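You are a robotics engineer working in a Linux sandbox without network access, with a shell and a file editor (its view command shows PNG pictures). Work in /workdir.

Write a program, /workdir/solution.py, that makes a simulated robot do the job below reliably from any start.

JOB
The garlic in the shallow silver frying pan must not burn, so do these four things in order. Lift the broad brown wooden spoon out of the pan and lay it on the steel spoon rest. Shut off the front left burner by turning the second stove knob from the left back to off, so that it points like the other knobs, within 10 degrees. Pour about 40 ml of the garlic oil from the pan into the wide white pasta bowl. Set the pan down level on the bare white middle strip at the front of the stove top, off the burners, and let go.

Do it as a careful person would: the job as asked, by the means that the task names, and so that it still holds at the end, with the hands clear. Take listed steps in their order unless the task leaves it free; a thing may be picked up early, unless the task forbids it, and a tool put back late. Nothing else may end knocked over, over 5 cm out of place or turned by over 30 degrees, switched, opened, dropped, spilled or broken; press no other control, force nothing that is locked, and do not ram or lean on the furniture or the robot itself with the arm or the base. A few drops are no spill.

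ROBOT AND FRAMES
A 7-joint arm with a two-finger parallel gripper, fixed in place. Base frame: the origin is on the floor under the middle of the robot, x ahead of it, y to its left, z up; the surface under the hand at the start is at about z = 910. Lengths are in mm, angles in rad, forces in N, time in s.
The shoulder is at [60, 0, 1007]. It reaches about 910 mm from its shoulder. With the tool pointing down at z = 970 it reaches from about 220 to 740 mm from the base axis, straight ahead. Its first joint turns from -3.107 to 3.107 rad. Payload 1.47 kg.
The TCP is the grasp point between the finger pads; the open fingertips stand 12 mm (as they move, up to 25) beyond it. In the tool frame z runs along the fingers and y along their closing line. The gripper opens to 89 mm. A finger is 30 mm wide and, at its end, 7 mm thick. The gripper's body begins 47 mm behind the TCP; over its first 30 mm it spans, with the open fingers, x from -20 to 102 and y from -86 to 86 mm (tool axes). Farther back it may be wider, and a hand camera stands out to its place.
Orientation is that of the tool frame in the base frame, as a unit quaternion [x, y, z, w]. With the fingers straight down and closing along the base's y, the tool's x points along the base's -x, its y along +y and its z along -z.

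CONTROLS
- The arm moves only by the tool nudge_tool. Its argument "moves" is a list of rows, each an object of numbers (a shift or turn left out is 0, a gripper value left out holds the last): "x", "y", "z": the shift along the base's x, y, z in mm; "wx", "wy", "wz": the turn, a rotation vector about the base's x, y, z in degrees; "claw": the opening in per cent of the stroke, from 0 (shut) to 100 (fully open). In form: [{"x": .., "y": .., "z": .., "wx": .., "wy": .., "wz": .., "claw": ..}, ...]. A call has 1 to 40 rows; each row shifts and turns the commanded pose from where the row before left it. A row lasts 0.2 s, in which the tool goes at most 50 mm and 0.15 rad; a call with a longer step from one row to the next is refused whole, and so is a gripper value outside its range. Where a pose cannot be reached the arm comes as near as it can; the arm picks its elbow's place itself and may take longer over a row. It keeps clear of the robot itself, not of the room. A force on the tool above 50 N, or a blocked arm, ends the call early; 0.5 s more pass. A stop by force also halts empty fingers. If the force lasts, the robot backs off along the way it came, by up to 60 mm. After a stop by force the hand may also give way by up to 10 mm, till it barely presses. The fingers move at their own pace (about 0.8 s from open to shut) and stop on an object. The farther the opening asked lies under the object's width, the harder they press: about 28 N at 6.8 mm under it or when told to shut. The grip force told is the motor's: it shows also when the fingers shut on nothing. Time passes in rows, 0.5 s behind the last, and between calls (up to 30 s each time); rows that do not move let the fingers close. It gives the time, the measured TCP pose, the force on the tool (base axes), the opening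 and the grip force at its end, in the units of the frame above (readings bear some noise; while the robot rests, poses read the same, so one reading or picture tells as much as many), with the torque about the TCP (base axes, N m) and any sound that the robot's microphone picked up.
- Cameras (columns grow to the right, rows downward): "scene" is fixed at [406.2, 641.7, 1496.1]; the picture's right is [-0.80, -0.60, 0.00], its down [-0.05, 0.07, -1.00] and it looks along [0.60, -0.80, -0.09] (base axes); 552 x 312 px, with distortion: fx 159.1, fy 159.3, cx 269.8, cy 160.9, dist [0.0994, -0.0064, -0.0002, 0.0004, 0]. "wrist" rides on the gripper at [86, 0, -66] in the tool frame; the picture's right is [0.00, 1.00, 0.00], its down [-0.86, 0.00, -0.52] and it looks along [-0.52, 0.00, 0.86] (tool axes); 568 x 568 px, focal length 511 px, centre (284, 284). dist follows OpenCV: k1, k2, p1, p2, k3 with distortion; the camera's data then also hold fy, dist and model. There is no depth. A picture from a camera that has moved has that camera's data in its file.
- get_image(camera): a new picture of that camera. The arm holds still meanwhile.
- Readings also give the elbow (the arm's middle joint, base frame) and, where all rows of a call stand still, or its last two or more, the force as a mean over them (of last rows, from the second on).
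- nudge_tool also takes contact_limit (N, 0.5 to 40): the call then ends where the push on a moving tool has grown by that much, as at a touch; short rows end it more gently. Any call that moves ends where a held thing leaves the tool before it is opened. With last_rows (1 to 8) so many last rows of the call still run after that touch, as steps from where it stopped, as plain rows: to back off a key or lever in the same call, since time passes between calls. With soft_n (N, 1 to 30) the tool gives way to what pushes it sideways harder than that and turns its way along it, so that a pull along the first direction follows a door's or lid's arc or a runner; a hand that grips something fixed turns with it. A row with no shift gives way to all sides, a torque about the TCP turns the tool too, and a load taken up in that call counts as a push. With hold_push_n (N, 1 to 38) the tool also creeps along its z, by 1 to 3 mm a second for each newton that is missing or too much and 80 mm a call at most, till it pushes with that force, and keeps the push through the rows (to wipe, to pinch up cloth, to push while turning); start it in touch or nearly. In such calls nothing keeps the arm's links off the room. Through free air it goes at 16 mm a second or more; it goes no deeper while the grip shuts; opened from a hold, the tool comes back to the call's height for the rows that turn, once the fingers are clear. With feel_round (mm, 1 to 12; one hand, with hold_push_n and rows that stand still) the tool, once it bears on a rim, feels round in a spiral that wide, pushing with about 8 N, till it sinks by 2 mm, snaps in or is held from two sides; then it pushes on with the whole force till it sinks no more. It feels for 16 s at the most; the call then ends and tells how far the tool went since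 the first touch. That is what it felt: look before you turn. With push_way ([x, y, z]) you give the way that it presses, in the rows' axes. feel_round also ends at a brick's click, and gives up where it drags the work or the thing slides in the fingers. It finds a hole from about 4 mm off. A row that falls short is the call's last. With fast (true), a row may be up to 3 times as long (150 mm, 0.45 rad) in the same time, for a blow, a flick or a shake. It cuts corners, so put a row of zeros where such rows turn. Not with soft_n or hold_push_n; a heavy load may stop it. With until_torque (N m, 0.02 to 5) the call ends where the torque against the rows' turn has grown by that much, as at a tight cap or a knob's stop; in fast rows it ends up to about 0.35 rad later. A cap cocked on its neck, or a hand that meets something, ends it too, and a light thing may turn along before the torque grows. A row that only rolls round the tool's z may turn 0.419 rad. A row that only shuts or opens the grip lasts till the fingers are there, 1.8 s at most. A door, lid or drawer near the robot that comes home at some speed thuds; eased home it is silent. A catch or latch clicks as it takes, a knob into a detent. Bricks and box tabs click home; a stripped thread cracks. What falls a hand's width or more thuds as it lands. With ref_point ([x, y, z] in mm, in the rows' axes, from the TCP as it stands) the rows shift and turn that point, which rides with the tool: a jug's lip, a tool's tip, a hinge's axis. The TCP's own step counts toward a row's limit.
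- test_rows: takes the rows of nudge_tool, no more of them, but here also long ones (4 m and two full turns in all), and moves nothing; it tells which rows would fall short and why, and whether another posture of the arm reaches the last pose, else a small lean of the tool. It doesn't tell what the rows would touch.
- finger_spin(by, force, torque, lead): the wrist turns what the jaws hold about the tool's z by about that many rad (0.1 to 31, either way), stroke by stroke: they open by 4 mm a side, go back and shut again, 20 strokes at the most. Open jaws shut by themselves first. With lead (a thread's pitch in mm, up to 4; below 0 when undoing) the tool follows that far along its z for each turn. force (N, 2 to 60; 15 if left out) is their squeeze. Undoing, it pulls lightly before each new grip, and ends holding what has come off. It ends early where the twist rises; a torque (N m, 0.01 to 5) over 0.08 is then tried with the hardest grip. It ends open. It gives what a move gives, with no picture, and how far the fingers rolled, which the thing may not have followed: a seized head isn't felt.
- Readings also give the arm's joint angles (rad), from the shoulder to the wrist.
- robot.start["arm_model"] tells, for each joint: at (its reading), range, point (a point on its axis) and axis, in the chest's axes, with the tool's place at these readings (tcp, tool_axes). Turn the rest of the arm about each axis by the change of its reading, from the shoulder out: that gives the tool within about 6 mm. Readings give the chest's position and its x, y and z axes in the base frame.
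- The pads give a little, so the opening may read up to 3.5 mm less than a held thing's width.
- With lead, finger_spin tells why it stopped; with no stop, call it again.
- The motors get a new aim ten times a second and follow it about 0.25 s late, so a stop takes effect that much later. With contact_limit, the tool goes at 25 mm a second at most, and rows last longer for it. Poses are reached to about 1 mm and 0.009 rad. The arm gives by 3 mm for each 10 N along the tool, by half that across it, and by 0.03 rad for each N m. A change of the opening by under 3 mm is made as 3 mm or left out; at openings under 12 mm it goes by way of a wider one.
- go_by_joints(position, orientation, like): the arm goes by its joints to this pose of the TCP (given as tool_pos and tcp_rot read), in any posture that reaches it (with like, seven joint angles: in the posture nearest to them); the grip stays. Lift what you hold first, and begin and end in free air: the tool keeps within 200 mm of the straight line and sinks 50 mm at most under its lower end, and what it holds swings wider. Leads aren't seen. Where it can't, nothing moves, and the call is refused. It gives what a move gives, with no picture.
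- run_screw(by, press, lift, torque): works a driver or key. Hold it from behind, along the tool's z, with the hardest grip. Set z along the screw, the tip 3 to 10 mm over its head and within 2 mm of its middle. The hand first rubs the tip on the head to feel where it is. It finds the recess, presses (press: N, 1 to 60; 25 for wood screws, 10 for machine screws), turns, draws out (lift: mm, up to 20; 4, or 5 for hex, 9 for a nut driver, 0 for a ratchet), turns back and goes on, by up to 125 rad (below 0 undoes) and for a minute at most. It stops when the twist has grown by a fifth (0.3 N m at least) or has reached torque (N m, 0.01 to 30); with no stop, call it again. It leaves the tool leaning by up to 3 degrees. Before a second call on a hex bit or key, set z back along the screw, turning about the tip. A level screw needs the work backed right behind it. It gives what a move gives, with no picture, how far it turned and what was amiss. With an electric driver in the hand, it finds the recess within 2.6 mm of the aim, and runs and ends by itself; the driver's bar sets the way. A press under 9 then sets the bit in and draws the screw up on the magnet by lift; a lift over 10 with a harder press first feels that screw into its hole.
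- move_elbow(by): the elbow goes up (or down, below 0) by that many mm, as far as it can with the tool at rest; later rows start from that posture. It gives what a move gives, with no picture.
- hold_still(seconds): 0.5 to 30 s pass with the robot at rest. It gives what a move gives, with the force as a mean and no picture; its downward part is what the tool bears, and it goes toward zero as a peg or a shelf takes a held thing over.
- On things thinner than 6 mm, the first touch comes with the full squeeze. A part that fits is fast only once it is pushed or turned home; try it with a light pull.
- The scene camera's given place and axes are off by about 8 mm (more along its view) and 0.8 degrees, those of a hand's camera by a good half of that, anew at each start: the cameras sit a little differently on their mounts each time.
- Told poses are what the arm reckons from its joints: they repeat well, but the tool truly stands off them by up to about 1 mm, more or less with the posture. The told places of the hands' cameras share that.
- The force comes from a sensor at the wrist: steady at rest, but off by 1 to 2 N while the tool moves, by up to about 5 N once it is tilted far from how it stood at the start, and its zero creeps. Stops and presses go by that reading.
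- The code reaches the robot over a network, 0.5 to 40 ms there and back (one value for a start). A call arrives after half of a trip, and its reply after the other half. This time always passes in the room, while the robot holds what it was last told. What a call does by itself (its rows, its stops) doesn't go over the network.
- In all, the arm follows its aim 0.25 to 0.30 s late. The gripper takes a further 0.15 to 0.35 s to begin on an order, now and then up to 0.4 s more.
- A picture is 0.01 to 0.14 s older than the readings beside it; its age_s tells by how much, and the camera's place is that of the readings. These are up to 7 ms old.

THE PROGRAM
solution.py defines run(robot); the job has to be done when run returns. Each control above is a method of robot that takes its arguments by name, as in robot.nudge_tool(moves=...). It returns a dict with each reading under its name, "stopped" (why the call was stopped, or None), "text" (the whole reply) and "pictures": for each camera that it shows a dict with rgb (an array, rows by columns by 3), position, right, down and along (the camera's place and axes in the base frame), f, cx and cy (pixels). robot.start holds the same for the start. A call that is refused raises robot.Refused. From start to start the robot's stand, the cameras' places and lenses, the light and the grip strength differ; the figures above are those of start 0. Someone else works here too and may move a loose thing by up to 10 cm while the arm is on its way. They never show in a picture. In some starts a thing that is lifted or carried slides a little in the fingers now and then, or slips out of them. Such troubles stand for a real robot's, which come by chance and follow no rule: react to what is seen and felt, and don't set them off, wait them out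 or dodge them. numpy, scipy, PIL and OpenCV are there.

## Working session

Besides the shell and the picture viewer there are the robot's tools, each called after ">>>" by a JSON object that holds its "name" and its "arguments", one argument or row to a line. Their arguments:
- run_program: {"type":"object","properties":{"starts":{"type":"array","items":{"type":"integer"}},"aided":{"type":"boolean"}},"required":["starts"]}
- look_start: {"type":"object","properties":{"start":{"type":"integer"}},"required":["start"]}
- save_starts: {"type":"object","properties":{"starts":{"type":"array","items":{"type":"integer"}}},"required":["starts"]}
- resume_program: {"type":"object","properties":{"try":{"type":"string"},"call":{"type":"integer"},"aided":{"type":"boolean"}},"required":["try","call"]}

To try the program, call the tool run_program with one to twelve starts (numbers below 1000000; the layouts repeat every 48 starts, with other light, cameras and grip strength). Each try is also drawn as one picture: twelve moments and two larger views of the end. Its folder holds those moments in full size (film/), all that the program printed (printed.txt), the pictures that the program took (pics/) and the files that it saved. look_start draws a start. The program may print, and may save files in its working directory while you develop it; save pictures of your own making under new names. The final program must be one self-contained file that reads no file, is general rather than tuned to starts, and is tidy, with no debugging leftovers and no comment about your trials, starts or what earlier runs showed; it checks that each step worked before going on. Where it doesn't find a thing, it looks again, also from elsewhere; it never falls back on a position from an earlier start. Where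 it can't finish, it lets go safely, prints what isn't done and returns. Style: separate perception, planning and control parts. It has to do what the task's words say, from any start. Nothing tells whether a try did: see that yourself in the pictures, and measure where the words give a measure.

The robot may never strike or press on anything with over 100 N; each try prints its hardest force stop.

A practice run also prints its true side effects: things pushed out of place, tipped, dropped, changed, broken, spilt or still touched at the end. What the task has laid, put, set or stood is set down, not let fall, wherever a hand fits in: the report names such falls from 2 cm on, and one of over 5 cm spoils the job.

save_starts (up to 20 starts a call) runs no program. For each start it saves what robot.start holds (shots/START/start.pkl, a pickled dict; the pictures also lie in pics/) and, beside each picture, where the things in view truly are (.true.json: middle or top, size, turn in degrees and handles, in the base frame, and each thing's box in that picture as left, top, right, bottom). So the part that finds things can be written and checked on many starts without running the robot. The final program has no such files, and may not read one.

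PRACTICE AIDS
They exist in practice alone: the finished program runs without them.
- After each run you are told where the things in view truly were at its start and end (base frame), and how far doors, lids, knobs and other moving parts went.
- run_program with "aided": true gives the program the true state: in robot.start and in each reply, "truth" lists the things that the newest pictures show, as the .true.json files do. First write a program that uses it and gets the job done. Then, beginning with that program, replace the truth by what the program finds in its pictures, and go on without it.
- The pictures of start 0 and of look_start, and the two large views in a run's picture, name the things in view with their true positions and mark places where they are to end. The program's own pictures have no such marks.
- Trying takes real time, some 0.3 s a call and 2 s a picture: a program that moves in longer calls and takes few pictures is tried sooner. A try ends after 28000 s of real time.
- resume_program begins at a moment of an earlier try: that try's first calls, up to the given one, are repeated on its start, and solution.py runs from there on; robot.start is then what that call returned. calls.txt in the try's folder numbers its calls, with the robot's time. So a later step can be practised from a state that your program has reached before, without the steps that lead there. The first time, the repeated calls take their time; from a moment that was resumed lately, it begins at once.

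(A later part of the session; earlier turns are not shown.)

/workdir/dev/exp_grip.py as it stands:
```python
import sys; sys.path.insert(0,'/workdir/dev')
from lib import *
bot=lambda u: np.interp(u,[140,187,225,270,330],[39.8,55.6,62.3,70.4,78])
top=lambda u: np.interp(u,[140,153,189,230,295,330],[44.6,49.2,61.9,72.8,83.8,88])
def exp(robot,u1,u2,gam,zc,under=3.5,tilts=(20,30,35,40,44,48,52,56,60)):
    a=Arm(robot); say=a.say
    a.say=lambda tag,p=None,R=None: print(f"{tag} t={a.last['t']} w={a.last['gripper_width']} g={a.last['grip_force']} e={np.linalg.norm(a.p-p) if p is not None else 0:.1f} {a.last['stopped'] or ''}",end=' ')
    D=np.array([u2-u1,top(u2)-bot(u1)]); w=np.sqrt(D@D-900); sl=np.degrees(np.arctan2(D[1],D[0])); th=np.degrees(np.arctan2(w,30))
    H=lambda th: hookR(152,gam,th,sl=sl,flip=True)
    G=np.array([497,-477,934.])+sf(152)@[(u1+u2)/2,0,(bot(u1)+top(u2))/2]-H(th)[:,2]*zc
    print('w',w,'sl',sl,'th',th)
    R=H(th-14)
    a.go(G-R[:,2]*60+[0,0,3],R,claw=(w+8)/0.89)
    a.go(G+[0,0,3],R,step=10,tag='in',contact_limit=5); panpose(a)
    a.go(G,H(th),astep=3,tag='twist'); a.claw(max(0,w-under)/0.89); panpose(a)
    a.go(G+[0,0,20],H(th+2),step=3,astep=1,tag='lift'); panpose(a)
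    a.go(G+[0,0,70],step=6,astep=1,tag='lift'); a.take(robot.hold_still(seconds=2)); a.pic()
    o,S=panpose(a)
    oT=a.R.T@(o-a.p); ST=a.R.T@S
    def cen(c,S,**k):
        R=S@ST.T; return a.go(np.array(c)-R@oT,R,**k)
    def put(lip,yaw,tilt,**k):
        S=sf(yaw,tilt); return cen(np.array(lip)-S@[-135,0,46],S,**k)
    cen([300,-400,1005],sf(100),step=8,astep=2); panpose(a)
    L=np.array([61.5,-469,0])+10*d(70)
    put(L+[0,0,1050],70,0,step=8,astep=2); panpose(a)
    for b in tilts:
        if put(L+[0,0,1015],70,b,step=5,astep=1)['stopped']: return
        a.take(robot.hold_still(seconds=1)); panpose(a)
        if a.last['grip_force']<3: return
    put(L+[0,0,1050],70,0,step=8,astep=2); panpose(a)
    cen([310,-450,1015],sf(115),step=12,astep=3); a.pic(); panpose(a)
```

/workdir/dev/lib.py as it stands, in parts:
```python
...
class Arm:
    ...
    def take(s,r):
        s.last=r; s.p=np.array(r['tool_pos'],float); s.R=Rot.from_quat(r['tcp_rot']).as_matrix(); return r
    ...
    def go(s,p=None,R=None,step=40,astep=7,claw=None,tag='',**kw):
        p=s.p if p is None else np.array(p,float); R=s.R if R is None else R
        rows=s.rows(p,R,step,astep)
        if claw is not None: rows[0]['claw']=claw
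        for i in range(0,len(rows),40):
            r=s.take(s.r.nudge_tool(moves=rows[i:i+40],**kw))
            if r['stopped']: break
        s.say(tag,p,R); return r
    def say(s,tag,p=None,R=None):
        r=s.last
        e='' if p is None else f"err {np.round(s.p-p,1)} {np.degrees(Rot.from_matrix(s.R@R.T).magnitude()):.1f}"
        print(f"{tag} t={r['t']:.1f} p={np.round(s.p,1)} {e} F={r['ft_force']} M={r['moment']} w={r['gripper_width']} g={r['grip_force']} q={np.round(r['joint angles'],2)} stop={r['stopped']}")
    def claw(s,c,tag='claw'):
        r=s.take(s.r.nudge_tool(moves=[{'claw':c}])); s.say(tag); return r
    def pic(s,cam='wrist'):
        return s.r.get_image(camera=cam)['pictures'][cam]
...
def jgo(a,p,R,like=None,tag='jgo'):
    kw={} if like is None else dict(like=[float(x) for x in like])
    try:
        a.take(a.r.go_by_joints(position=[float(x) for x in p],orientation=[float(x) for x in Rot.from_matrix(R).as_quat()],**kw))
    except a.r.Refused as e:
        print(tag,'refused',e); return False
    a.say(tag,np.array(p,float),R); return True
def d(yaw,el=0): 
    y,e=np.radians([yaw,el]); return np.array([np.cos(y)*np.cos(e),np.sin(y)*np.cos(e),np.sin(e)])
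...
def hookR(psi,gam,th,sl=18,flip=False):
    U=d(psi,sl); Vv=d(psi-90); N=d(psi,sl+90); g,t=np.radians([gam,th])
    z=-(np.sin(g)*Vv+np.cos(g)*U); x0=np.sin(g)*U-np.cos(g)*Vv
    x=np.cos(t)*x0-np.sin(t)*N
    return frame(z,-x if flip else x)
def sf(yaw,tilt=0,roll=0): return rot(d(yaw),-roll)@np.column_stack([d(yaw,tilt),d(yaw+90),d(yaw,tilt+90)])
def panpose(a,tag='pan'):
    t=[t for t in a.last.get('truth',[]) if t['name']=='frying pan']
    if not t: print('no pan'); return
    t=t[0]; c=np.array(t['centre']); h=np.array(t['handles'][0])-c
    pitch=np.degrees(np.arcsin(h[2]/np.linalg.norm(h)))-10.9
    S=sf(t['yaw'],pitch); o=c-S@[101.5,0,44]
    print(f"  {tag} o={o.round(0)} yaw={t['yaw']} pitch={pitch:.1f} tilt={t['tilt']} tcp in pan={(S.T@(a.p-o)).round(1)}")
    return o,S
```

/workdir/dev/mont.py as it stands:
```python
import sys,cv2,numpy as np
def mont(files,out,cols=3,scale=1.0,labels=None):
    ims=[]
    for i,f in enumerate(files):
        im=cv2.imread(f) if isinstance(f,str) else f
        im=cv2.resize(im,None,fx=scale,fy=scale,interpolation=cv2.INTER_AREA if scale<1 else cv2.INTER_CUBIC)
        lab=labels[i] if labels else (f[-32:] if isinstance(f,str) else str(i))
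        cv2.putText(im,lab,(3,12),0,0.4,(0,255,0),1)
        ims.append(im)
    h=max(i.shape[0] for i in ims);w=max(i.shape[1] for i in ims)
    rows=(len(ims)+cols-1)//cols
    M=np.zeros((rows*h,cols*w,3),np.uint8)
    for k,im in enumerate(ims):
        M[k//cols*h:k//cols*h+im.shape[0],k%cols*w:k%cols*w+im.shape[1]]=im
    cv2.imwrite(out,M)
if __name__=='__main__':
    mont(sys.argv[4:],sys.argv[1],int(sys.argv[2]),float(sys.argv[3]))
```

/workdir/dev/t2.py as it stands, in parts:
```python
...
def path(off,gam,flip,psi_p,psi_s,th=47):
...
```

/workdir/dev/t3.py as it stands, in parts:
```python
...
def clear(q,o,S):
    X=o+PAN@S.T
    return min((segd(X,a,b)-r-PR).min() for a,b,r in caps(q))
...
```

```bash
cd /workdir; cat > dev/exp2.py <<'EOF'
import sys; sys.path.insert(0,'/workdir/dev')
from exp_grip import *
import t3
def gripR(psi,gam,roll):
    return hookR(psi,gam,roll+15,sl=15,flip=True)
class Pan:
    def __init__(s,a):
        s.a=a; a.say=lambda *k:None
    def upd(s,tag='',keep=False):
        a=s.a; t=[t for t in a.last.get('truth',[]) if t['name']=='frying pan'][0]
        c=np.array(t['centre']); h=np.array(t['handles'][0])-c
        pitch=np.degrees(np.arcsin(h[2]/np.linalg.norm(h)))-10.9
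        S=sf(t['yaw'],pitch); o=c-S@[101.5,0,44]
        if not keep: s.oT=a.R.T@(o-a.p); s.ST=a.R.T@S
        x=S.T@a.R[:,0]; q=np.array(a.last['joint angles'])
        print(f"{tag} t={a.last['t']:.0f} w={a.last['gripper_width']} g={a.last['grip_force']} o={o.round(0)} yaw={t['yaw']} pitch={pitch:.1f}/{t['tilt']} tcp={(S.T@(a.p-o)).round(1)} roll={np.degrees(np.arctan2(x[2],-x[0])):.1f} cl={t3.clear(q,o,S):.0f} j3={q[2]:.2f} {a.last['stopped'] or ''}")
    def cen(s,c,S,**k):
        R=S@s.ST.T; return s.a.go(np.array(c)-R@s.oT,R,**k)
    def put(s,lip,yaw,tilt,**k):
        S=sf(yaw,tilt); return s.cen(np.array(lip)-S@[-135,0,46],S,**k)
def pick(a,u=213,gam=75,roll=33,j3=0.4,zc=7):
    P=Pan(a); H=lambda r: gripR(152,gam,r)
    G=np.array([497,-477,934.])+sf(152)@[u,0,(bot(u-24)+top(u+24))/2]-H(0)[:,2]*zc
    R=H(roll-12)
    jgo(a,G-R[:,2]*70+[0,0,3],R,like=[-0.4-j3,-0.3,j3,2.6,-1.6,1.4,1.2]); a.claw(60)
    a.go(G+[0,0,3],R,step=10,contact_limit=5); P.upd('in')
    a.go(G,H(roll),astep=3); a.claw(0); P.upd('shut')
    a.go(a.p+[0,0,15],step=3); P.upd('lift')
    P.cen([497,-465,1024],sf(152),step=8,astep=1); P.upd('up')
    return P
EOF
cat > solution.py <<'EOF'
import sys; sys.path.insert(0,'/workdir/dev')
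from exp2 import *
def run(robot):
    a=Arm(robot); P=pick(a)
    P.cen([300,-440,1024],sf(112),step=10,astep=2); P.upd('look'); a.pic()
    L=np.array([61.5,-469,0])
    for bs in ((30,34),(30,37),(30,40),(30,43),(35,46),(35,50),(35,55,60)):
        P.put(L+[60,0,1040]-25*d(110),110,18,step=15,astep=3,); P.upd('via',True)
        for b in bs:
            P.put(L+[0,0,1010],110,b,step=8,astep=1.5)
        a.take(robot.hold_still(seconds=3)); P.upd(f'b{b}',True)
        P.put(L+[0,0,1020],110,25,step=10,astep=2)
        P.put(L+[60,0,1040]-25*d(110),110,18,step=15,astep=3,)
        P.cen([300,-440,1024],sf(112),step=15,astep=3); P.upd('look'); a.pic()
        if a.last['grip_force']<3: return
EOF
```

```text
(no output)
```

>>> {"name": "resume_program", "arguments": {
  "try": "020_start0",
  "call": 45,
  "aided": true
}}

```text
start 0: the program ran to its end; ended at 225 s after 66 calls; force stops 0; side effects: frying pan is still touched; picture: runs/028_start0/film.png
truly, at the start (base frame, mm): wooden spoon middle [369.0, -452.0, 985.0], turned 147.0 degrees; spoon rest middle [252.0, -711.0, 930.0], turned -91.0 degrees; front left burner knob middle [485.0, -303.0, 838.0], turned to 90.0 degrees (shut 0.0, open 165.0); frying pan middle [408.0, -429.0, 978.0], turned 152.0 degrees; pasta bowl middle [62.0, -469.0, 956.0], turned 180.0 degrees; stove middle strip top [281.0, -435.0, 914.0], turned 180.0 degrees; burner grate middle [62.0, -472.0, 922.0], turned 180.0 degrees; stock pot lid middle [62.0, -699.0, 1094.0], turned -90.0 degrees; stock pot middle [62.0, -699.0, 1003.0], turned -90.0 degrees; burner grate middle [62.0, -696.0, 922.0], turned 0.0 degrees; oven knob middle [283.0, -303.0, 838.0], turned to 0.0 degrees (shut 0.0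, open 265.0); burner grate middle [500.0, -472.0, 922.0], turned -180.0 degrees
truly, at the end (base frame, mm): front left burner knob middle [485.0, -303.0, 838.0], turned to -0.0 degrees (shut 0.0, open 165.0); frying pan middle [263.0, -351.0, 1066.0], turned 111.0 degrees; pasta bowl middle [62.0, -469.0, 956.0], turned -180.0 degrees; oven knob middle [283.0, -303.0, 838.0], turned to 0.0 degrees (shut 0.0, open 265.0); burner grate middle [62.0, -472.0, 922.0], turned -180.0 degrees; back right burner knob middle [-19.0, -303.0, 838.0], turned to 0.0 degrees (shut 0.0, open 165.0); burner grate middle [500.0, -473.0, 922.0], turned -180.0 degrees; back left burner knob middle [585.0, -303.0, 838.0], turned to 0.0 degrees (shut 0.0, open 165.0)
truly, parts that move: front left burner knob turns from 0 (shut) to 165 (open) degrees: 90 at the start, -0 to 90 on the way, -0 at the end; oven knob turns from 0 (shut) to 265 (open) degrees: 0 at the start, 0 to 0 on the way, 0 at the end; back left burner knob turns from 0 (shut) to 165 (open) degrees: 0 at the start, 0 to 0 on the way, 0 at the end; front right burner knob turns from 0 (shut) to 165 (open) degrees: 0 at the start, 0 to 0 on the way, 0 at the end; back right burner knob turns from 0 (shut) to 165 (open) degrees: 0 at the start, 0 to 0 on the way, 0 at the end; hood light knob turns from 0 (shut) to 90 (open) degrees: 90 at the start, 90 to 90 on the way, 90 at the end
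0.15 
b34 t=95 w=36.9 g=26.0 o=[  15. -342. 1048.] yaw=110.0 pitch=33.4/33 tcp=[213.6  -7.2  65.2] roll=30.6 cl=89 j3=0.01 
look t=101 w=36.9 g=26.3 o=[ 301. -440. 1026.] yaw=112.0 pitch=-0.3/2 tcp=[214.5  -5.8  65. ] roll=31.2 cl=87 j3=0.28 
via t=105 w=36.9 g=26.1 o=[  81. -362. 1042.] yaw=110.0 pitch=16.6/16 tcp=[214.3  -6.5  65.2] roll=31.1 cl=78 j3=0.17 
b37 t=113 w=36.4 g=25.2 o=[  15. -342. 1055.] yaw=110.0 pitch=37.1/36 tcp=[214.5  -6.4  64.8] roll=30.9 cl=88 j3=-0.03 
look t=120 w=36.4 g=24.9 o=[ 303. -440. 1026.] yaw=113.0 pitch=-0.7/2 tcp=[214.7  -7.   65.4] roll=30.4 cl=89 j3=0.26 
via t=124 w=36.4 g=24.0 o=[  83. -360. 1042.] yaw=110.0 pitch=17.3/17 tcp=[214.4  -6.8  65.1] roll=30.6 cl=76 j3=0.16 
b40 t=132 w=35.6 g=22.0 o=[  14. -345. 1061.] yaw=109.0 pitch=40.1/40 tcp=[214.7  -7.   65. ] roll=29.5 cl=89 j3=-0.07 
look t=139 w=34.8 g=25.8 o=[ 299. -443. 1031.] yaw=111.0 pitch=-1.4/3 tcp=[215.3  -5.9  64.8] roll=29.0 cl=88 j3=0.30 
via t=143 w=34.8 g=25.8 o=[  81. -361. 1041.] yaw=110.0 pitch=16.9/16 tcp=[215.5  -6.7  64.9] roll=29.3 cl=79 j3=0.18 
b43 t=152 w=33.5 g=22.4 o=[  16. -352. 1070.] yaw=110.0 pitch=41.7/41 tcp=[215.4  -7.2  65.5] roll=27.4 cl=89 j3=-0.10 
look t=157 w=33.2 g=25.8 o=[ 110. -375. 1042.] yaw=110.0 pitch=13.3/13 tcp=[215.3  -7.4  65.7] roll=27.0 cl=89 j3=0.20 stopped in row 4: the arm was blocked (arm near the robot's body); the commanded pose is now the measured one
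via t=158 w=32.8 g=26.4 o=[  81. -360. 1039.] yaw=110.0 pitch=17.8/17 tcp=[216.1  -7.2  65.1] roll=27.1 cl=81 j3=0.18 
b46 t=168 w=28.4 g=25.2 o=[  20. -366. 1082.] yaw=108.0 pitch=41.7/41 tcp=[217.9  -7.   66. ] roll=21.8 cl=88 j3=-0.12 
look t=176 w=30.0 g=28.0 o=[ 301. -446. 1036.] yaw=111.0 pitch=-3.3/5 tcp=[218.   -5.7  65.6] roll=23.9 cl=86 j3=0.25 
via t=180 w=30.0 g=27.5 o=[  80. -361. 1040.] yaw=110.0 pitch=17.5/17 tcp=[218.2  -6.7  65.4] roll=24.4 cl=74 j3=0.15 
b50 t=190 w=27.2 g=22.3 o=[  19. -366. 1087.] yaw=108.0 pitch=47.2/47 tcp=[219.4  -5.7  66. ] roll=20.5 cl=87 j3=-0.19 
look t=198 w=29.1 g=28.4 o=[ 300. -445. 1027.] yaw=111.0 pitch=-1.1/3 tcp=[220.7  -4.7  65.9] roll=23.0 cl=85 j3=0.29 
via t=202 w=29.6 g=28.6 o=[  81. -358. 1038.] yaw=110.0 pitch=17.7/18 tcp=[220.8  -4.9  66.6] roll=23.4 cl=79 j3=0.18 
b60 t=215 w=21.6 g=23.1 o=[  30. -408. 1114.] yaw=105.0 pitch=49.5/49 tcp=[223.8  -5.   67.1] roll=11.9 cl=84 j3=-0.31 
look t=225 w=29.6 g=28.1 o=[ 299. -446. 1022.] yaw=111.0 pitch=0.1/3 tcp=[225.9  -3.5  67. ] roll=23.3 cl=83 j3=0.28
```

```bash
cd /workdir; head -n 8 runs/028_start0/printed.txt; python3 dev/mont.py /tmp/m.png 4 0.62 runs/028_start0/pics/*wrist.png
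```

```text
in t=69 w=53.2 g=0.0 o=[ 497. -476.  933.] yaw=152.0 pitch=0.5/0 tcp=[216.   -6.4  66.6] roll=22.1 cl=89 j3=0.33 
shut t=72 w=37.2 g=27.0 o=[ 495. -480.  936.] yaw=151.0 pitch=-0.7/2 tcp=[214.   -6.9  64.7] roll=31.2 cl=89 j3=0.33 
lift t=74 w=37.6 g=27.3 o=[ 497. -480.  954.] yaw=151.0 pitch=-1.5/3 tcp=[214.5  -6.1  64.8] roll=31.7 cl=88 j3=0.32 
up t=78 w=37.6 g=27.5 o=[ 499. -466. 1031.] yaw=152.0 pitch=-1.4/3 tcp=[214.1  -6.8  64.6] roll=31.7 cl=90 j3=0.32 
look t=83 w=37.6 g=27.3 o=[ 299. -439. 1022.] yaw=112.0 pitch=0.5/2 tcp=[213.6  -6.4  64.6] roll=31.5 cl=89 j3=0.54 
via t=87 w=37.6 g=26.9 o=[  81. -362. 1041.] yaw=110.0 pitch=17.0/17 tcp=[213.9  -7.   64.9] roll=31.3 cl=75 j3=0.15 
b34 t=95 w=36.9 g=26.0 o=[  15. -342. 1048.] yaw=110.0 pitch=33.4/33 tcp=[213.6  -7.2  65.2] roll=30.6 cl=89 j3=0.01 
look t=101 w=36.9 g=26.3 o=[ 301. -440. 1026.] yaw=112.0 pitch=-0.3/2 tcp=[214.5  -5.8  65. ] roll=31.2 cl=87 j3=0.28 
```

View /tmp/m.png

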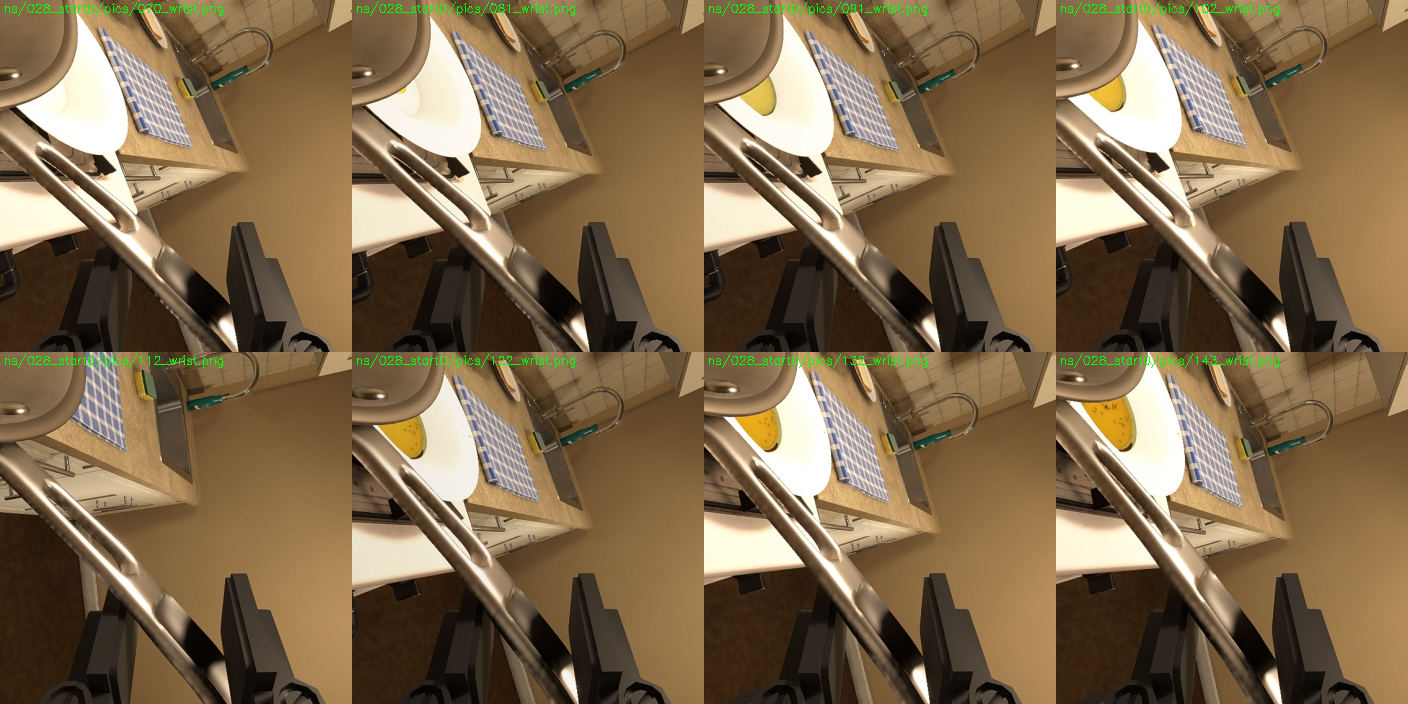

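>>> {"name": "look_start", "arguments": {
  "start": 3
}}

```text
t: 0.0
tool_pos: [351.7, -171.4, 1268.5]
tcp_rot: [0.001, 1.0, 0.001, -0.001]
ft_force: [0.0, 0.0, 0.0]
moment: [0.0, 0.0, 0.0]
gripper_width: 88.8
grip_force: 0.1
joint angles: [-0.672, -0.239, 0.105, 1.386, 0.028, 1.995, 2.583]
elbow: [49.0, 16.0, 1303.9]
chest position: [-0.0, 0.0, 1007.0]
chest axes: [[1.0, -0.0004, 0.0], [0.0004, 1.0, 0.0], [0.0, 0.0, 1.0]]
pictures: runs/029_start3/pics/000_scene.png, runs/029_start3/pics/000_wrist.png
```

```bash
cd /workdir; cat shots/0/pics/*scene.true.json | head -c 3500; echo; ls runs/005_start0/pics runs/006_start0/pics runs/007_start0/pics runs/008_start0/pics runs/009_start0/pics | grep png | tr '\n' ' '; cat dev/geo.py
```

```text
{"time_s": 0.0, "things": [{"name": "wooden spoon", "centre": [369.0, -452.0, 985.0], "size": [305.0, 72.0, 10.0], "yaw": 147.0, "tilt": 18, "foot_top_z": [934.0, 1036.0], "box": [370, 236, 442, 256]}, {"name": "spoon rest", "centre": [252.0, -711.0, 930.0], "size": [245.0, 118.0, 31.0], "yaw": -91.0, "tilt": 0, "foot_top_z": [914.0, 945.0], "box": [412, 230, 442, 257]}, {"name": "front left burner knob", "centre": [485.0, -303.0, 838.0], "handles": [[485.0, -293.0, 838.0]], "moves": "turns", "axis": [0.0, 1.0, 0.0], "pivot": [485.0, -313.0, 838.0], "now": 90.0, "shut_open": [0.0, 165.0], "box": [365, 272, 376, 283]}, {"name": "frying pan", "centre": [408.0, -429.0, 978.0], "size": [468.0, 265.0, 88.0], "yaw": 152.0, "tilt": 0, "foot_top_z": [934.0, 1022.0], "handles": [[277.0, -359.0, 1008.0]], "box": [344, 222, 466, 273]}, {"name": "pasta bowl", "centre": [62.0, -469.0, 956.0], "size": [230.0, 226.0, 45.0], "yaw": 180.0, "tilt": 0, "foot_top_z": [934.0, 979.0], "box": [461, 257, 587, 313]}, {"name": "stove middle strip", "top":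 [281.0, -435.0, 914.0], "size": [194.0, 250.0], "yaw": 180.0}, {"name": "burner grate", "centre": [62.0, -472.0, 922.0], "size": [223.0, 230.0, 24.0], "yaw": 180.0, "tilt": 0, "foot_top_z": [910.0, 934.0], "box": [457, 260, 579, 327]}, {"name": "stock pot lid", "centre": [62.0, -699.0, 1094.0], "size": [220.0, 220.0, 59.0], "yaw": -90.0, "tilt": 0, "foot_top_z": [1064.0, 1124.0], "handles": [[62.0, -699.0, 1118.0]], "box": [450, 220, 536, 246]}, {"name": "stock pot", "centre": [62.0, -699.0, 1003.0], "size": [278.0, 218.0, 137.0], "yaw": -90.0, "tilt": 0, "foot_top_z": [934.0, 1071.0], "handles": [[62.0, -834.0, 1041.0], [62.0, -564.0, 1041.0]], "box": [449, 225, 535, 274]}, {"name": "burner grate", "centre": [62.0, -696.0, 922.0], "size": [223.0, 230.0, 24.0], "yaw": 0.0, "tilt": 0, "foot_top_z": [910.0, 934.0], "box": [444, 239, 532, 274]}, {"name": "oven knob", "centre": [283.0, -303.0, 838.0], "handles": [[283.0, -293.0, 838.0]], "moves": "turns", "axis": [0.0, 1.0, 0.0], "pivot": [283.0, -313.0, 838.0], "now": 0.0, "shut_open": [0.0, 265.0], "box": [424, 299, 440, 316]}, {"name": "burner grate", "centre": [500.0, -472.0, 922.0], "size": [223.0, 230.0, 24.0], "yaw": -180.0, "tilt": 0, "foot_top_z": [910.0, 934.0], "box": [345, 235, 396, 265]}]}
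000_scene.png 000_wrist.png 003_wrist.png 004_scene.png 006_wrist.png 008_wrist.png 010_wrist.png 012_wrist.png 015_wrist.png 017_wrist.png 019_wrist.png 022_wrist.png 023_scene.png 000_scene.png 000_wrist.png 004_wrist.png 006_wrist.png 008_wrist.png 010_wrist.png 013_wrist.png 015_wrist.png 018_wrist.png 020_wrist.png 022_wrist.png 024_wrist.png 027_wrist.png 029_wrist.png 030_scene.png 000_scene.png 000_wrist.png 030_wrist.png 034_wrist.png 036_wrist.png 038_wrist.png 041_wrist.png 042_scene.png 000_scene.png 000_wrist.png 003_wrist.png 011_wrist.png 014_wrist.png 018_wrist.png 026_wrist.png 029_wrist.png 033_wrist.png 041_wrist.png 044_wrist.png 048_wrist.png 056_wrist.png 059_wrist.png 063_wrist.png 071_wrist.png 074_wrist.png 000_scene.png 000_wrist.png 011_wrist.png 015_wrist.png 017_wrist.png 019_wrist.png 022_wrist.png 024_wrist.png 026_wrist.png 031_wrist.png 033_wrist.png 035_wrist.png 036_scene.png import json,cv2,numpy as np
class V:
    def __init__(s,f):
        s.im=cv2.imread(f+'.png'); d=json.load(open(f+'.json')); s.d=d
        s.c=np.array(d['position']); s.R=np.column_stack([d['right'],d['down'],d['along']]); s.f=d['f']; s.cx=d['cx']; s.cy=d['cy']; s.dist=np.array(d.get('dist',[0,0,0,0,0.]),float)
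        s.K=np.array([[s.f,0,s.cx],[0,d.get('fy',s.f),s.cy],[0,0,1]])
    def proj(s,P):
        q=(np.atleast_2d(np.array(P,float))-s.c)@s.R
        return cv2.projectPoints(q,np.zeros(3),np.zeros(3),s.K,s.dist)[0][:,0]
    def ray(s,u,v):
        n=cv2.undistortPoints(np.array([[[u,v]]],float),s.K,s.dist)[0,0]
        r=s.R@np.r_[n,1]; return r/np.linalg.norm(r)
    def onz(s,u,v,z):
        r=s.ray(u,v); return s.c+r*(z-s.c[2])/r[2]
def tri(*obs):
    A=np.zeros((3,3));b=np.zeros(3)
    for v,u,w in obs:
        r=v.ray(u,w);M=np.eye(3)-np.outer(r,r);A+=M;b+=M@v.c
    P=np.linalg.solve(A,b); return np.round(P,1),[np.round(v.proj(P)[0]-[u,w],1).tolist() for v,u,w in obs]
from scipy.spatial.transform import Rotation as Rot
from scipy.optimize import least_squares
from scipy.ndimage import map_coordinates, gaussian_filter
import glob
CAL0=np.array([-2.19,-2.32,2.95,-6.44,5.96,8.34])
def load(run,n,cal=CAL0,cam='wrist'):
    v=V(glob.glob(f'/workdir/runs/{run:03d}_*/pics/{n:03d}_{cam}.png')[0][:-4]); v.name=f'{run}/{n}'
    if cam=='wrist':
        v.c=v.c+v.R@cal[:3]; v.R=v.R@Rot.from_rotvec(cal[3:]/1000).as_matrix(); v.K[0,2]-=0.5; v.K[1,2]-=0.5
    return v
def ortho(v,o,ex,ey,w,h,s=2):
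    X,Y=np.meshgrid(np.arange(w[0]*s,w[1]*s)/s,np.arange(h[0]*s,h[1]*s)/s)
    P=np.array(o,float)+X[...,None]*np.array(ex)+Y[...,None]*np.array(ey)
    uv=v.proj(P.reshape(-1,3)).reshape(X.shape+(2,)).astype(np.float32)
    return cv2.remap(v.im,uv[...,0],uv[...,1],cv2.INTER_CUBIC)
def circ(x,n=120):
    a=np.linspace(0,2*np.pi,n,endpoint=False); return np.c_[x[0]+x[3]*np.cos(a),x[1]+x[3]*np.sin(a),np.full(n,x[2])]
def fitcurve(fn,x0,vs,reach=(8,5,3,2),thr=3):
    x=np.array(x0,float)
    for r in reach:
        obs=[]
        for v in vs:
            uv=v.proj(fn(x)); t=np.roll(uv,-1,0)-np.roll(uv,1,0); n=np.c_[t[:,1],-t[:,0]]; n/=np.linalg.norm(n,axis=1)[:,None]
            s=np.arange(-r-1,r+1.01,0.25); pts=uv[:,None]+s[None,:,None]*n[:,None]
            g=np.stack([map_coordinates(gaussian_filter(v.im[...,c].astype(float),0.7),[pts[...,1],pts[...,0]],order=1,cval=np.nan) for c in range(3)],-1)
            gr=np.linalg.norm(g[:,8:]-g[:,:-8],axis=-1); ok=~np.isnan(gr).any(1); gr=np.nan_to_num(gr); k=gr.argmax(1); ok&=gr.max(1)>thr
            obs.append((v,ok,uv+s[4:-4][k][:,None]*n,n))
        def res(x): return np.concatenate([((v.proj(fn(x))-p)*n).sum(1)[ok] for v,ok,p,n in obs])
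        so=least_squares(res,x,loss='cauchy',f_scale=0.5); x=so.x
    return x.round(2),np.median(abs(so.fun)).round(2)
def draw(v,curves,s=1,crop=None):
    im=cv2.resize(v.im,None,fx=s,fy=s,interpolation=cv2.INTER_CUBIC)
    for c in curves:
        for p in (v.proj(c)+0.5)*s:
            if np.abs(p).max()<5000: cv2.circle(im,(int(p[0]),int(p[1])),1,(255,255,0),-1)
    if crop: im=im[crop[1]*s:crop[3]*s,crop[0]*s:crop[2]*s]
    return im
```

View /workdir/runs/029_start3/pics/000_wrist.png

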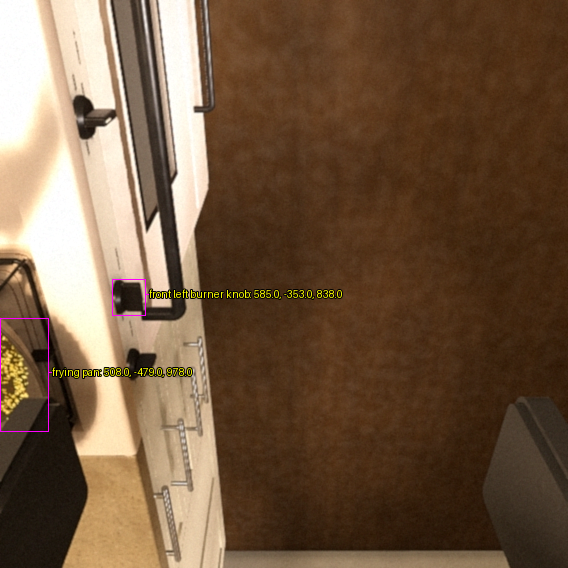

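```bash
cd /workdir; python3 dev/mont.py /tmp/m.png 4 0.62 runs/009_start0/pics/0[1-3]*wrist.png runs/005_start0/pics/00[368]_wrist.png
```

```text
(no output)
```

View /tmp/m.png

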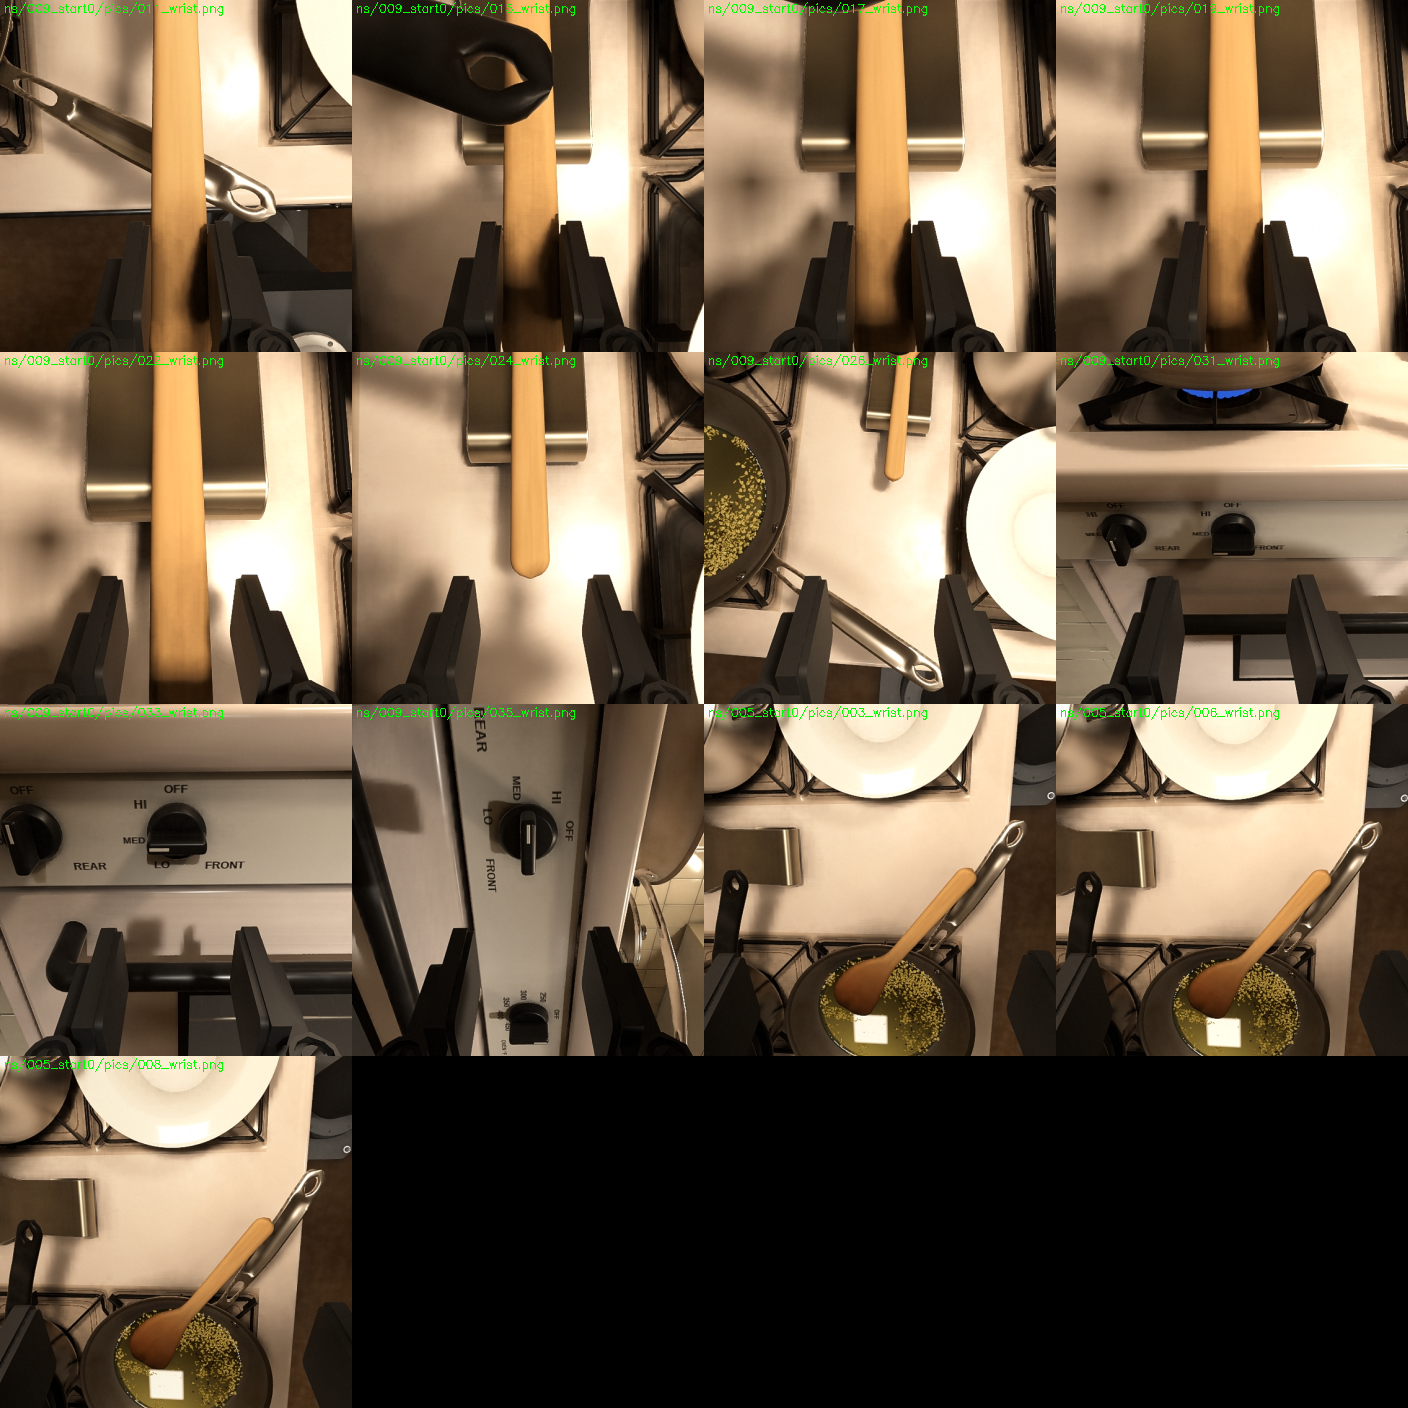

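```bash
cd /workdir; python3 - <<'EOF'
import cv2
im=cv2.imread('runs/029_start3/pics/000_scene.png'); print(im.shape)
cv2.imwrite('/tmp/m.png',cv2.resize(im,None,fx=2.2,fy=2.2,interpolation=cv2.INTER_CUBIC))
EOF
python3 dev/mont.py /tmp/m2.png 4 0.62 runs/006_start0/pics/0[0-2]*wrist.png
```

```text
(312, 552, 3)
```

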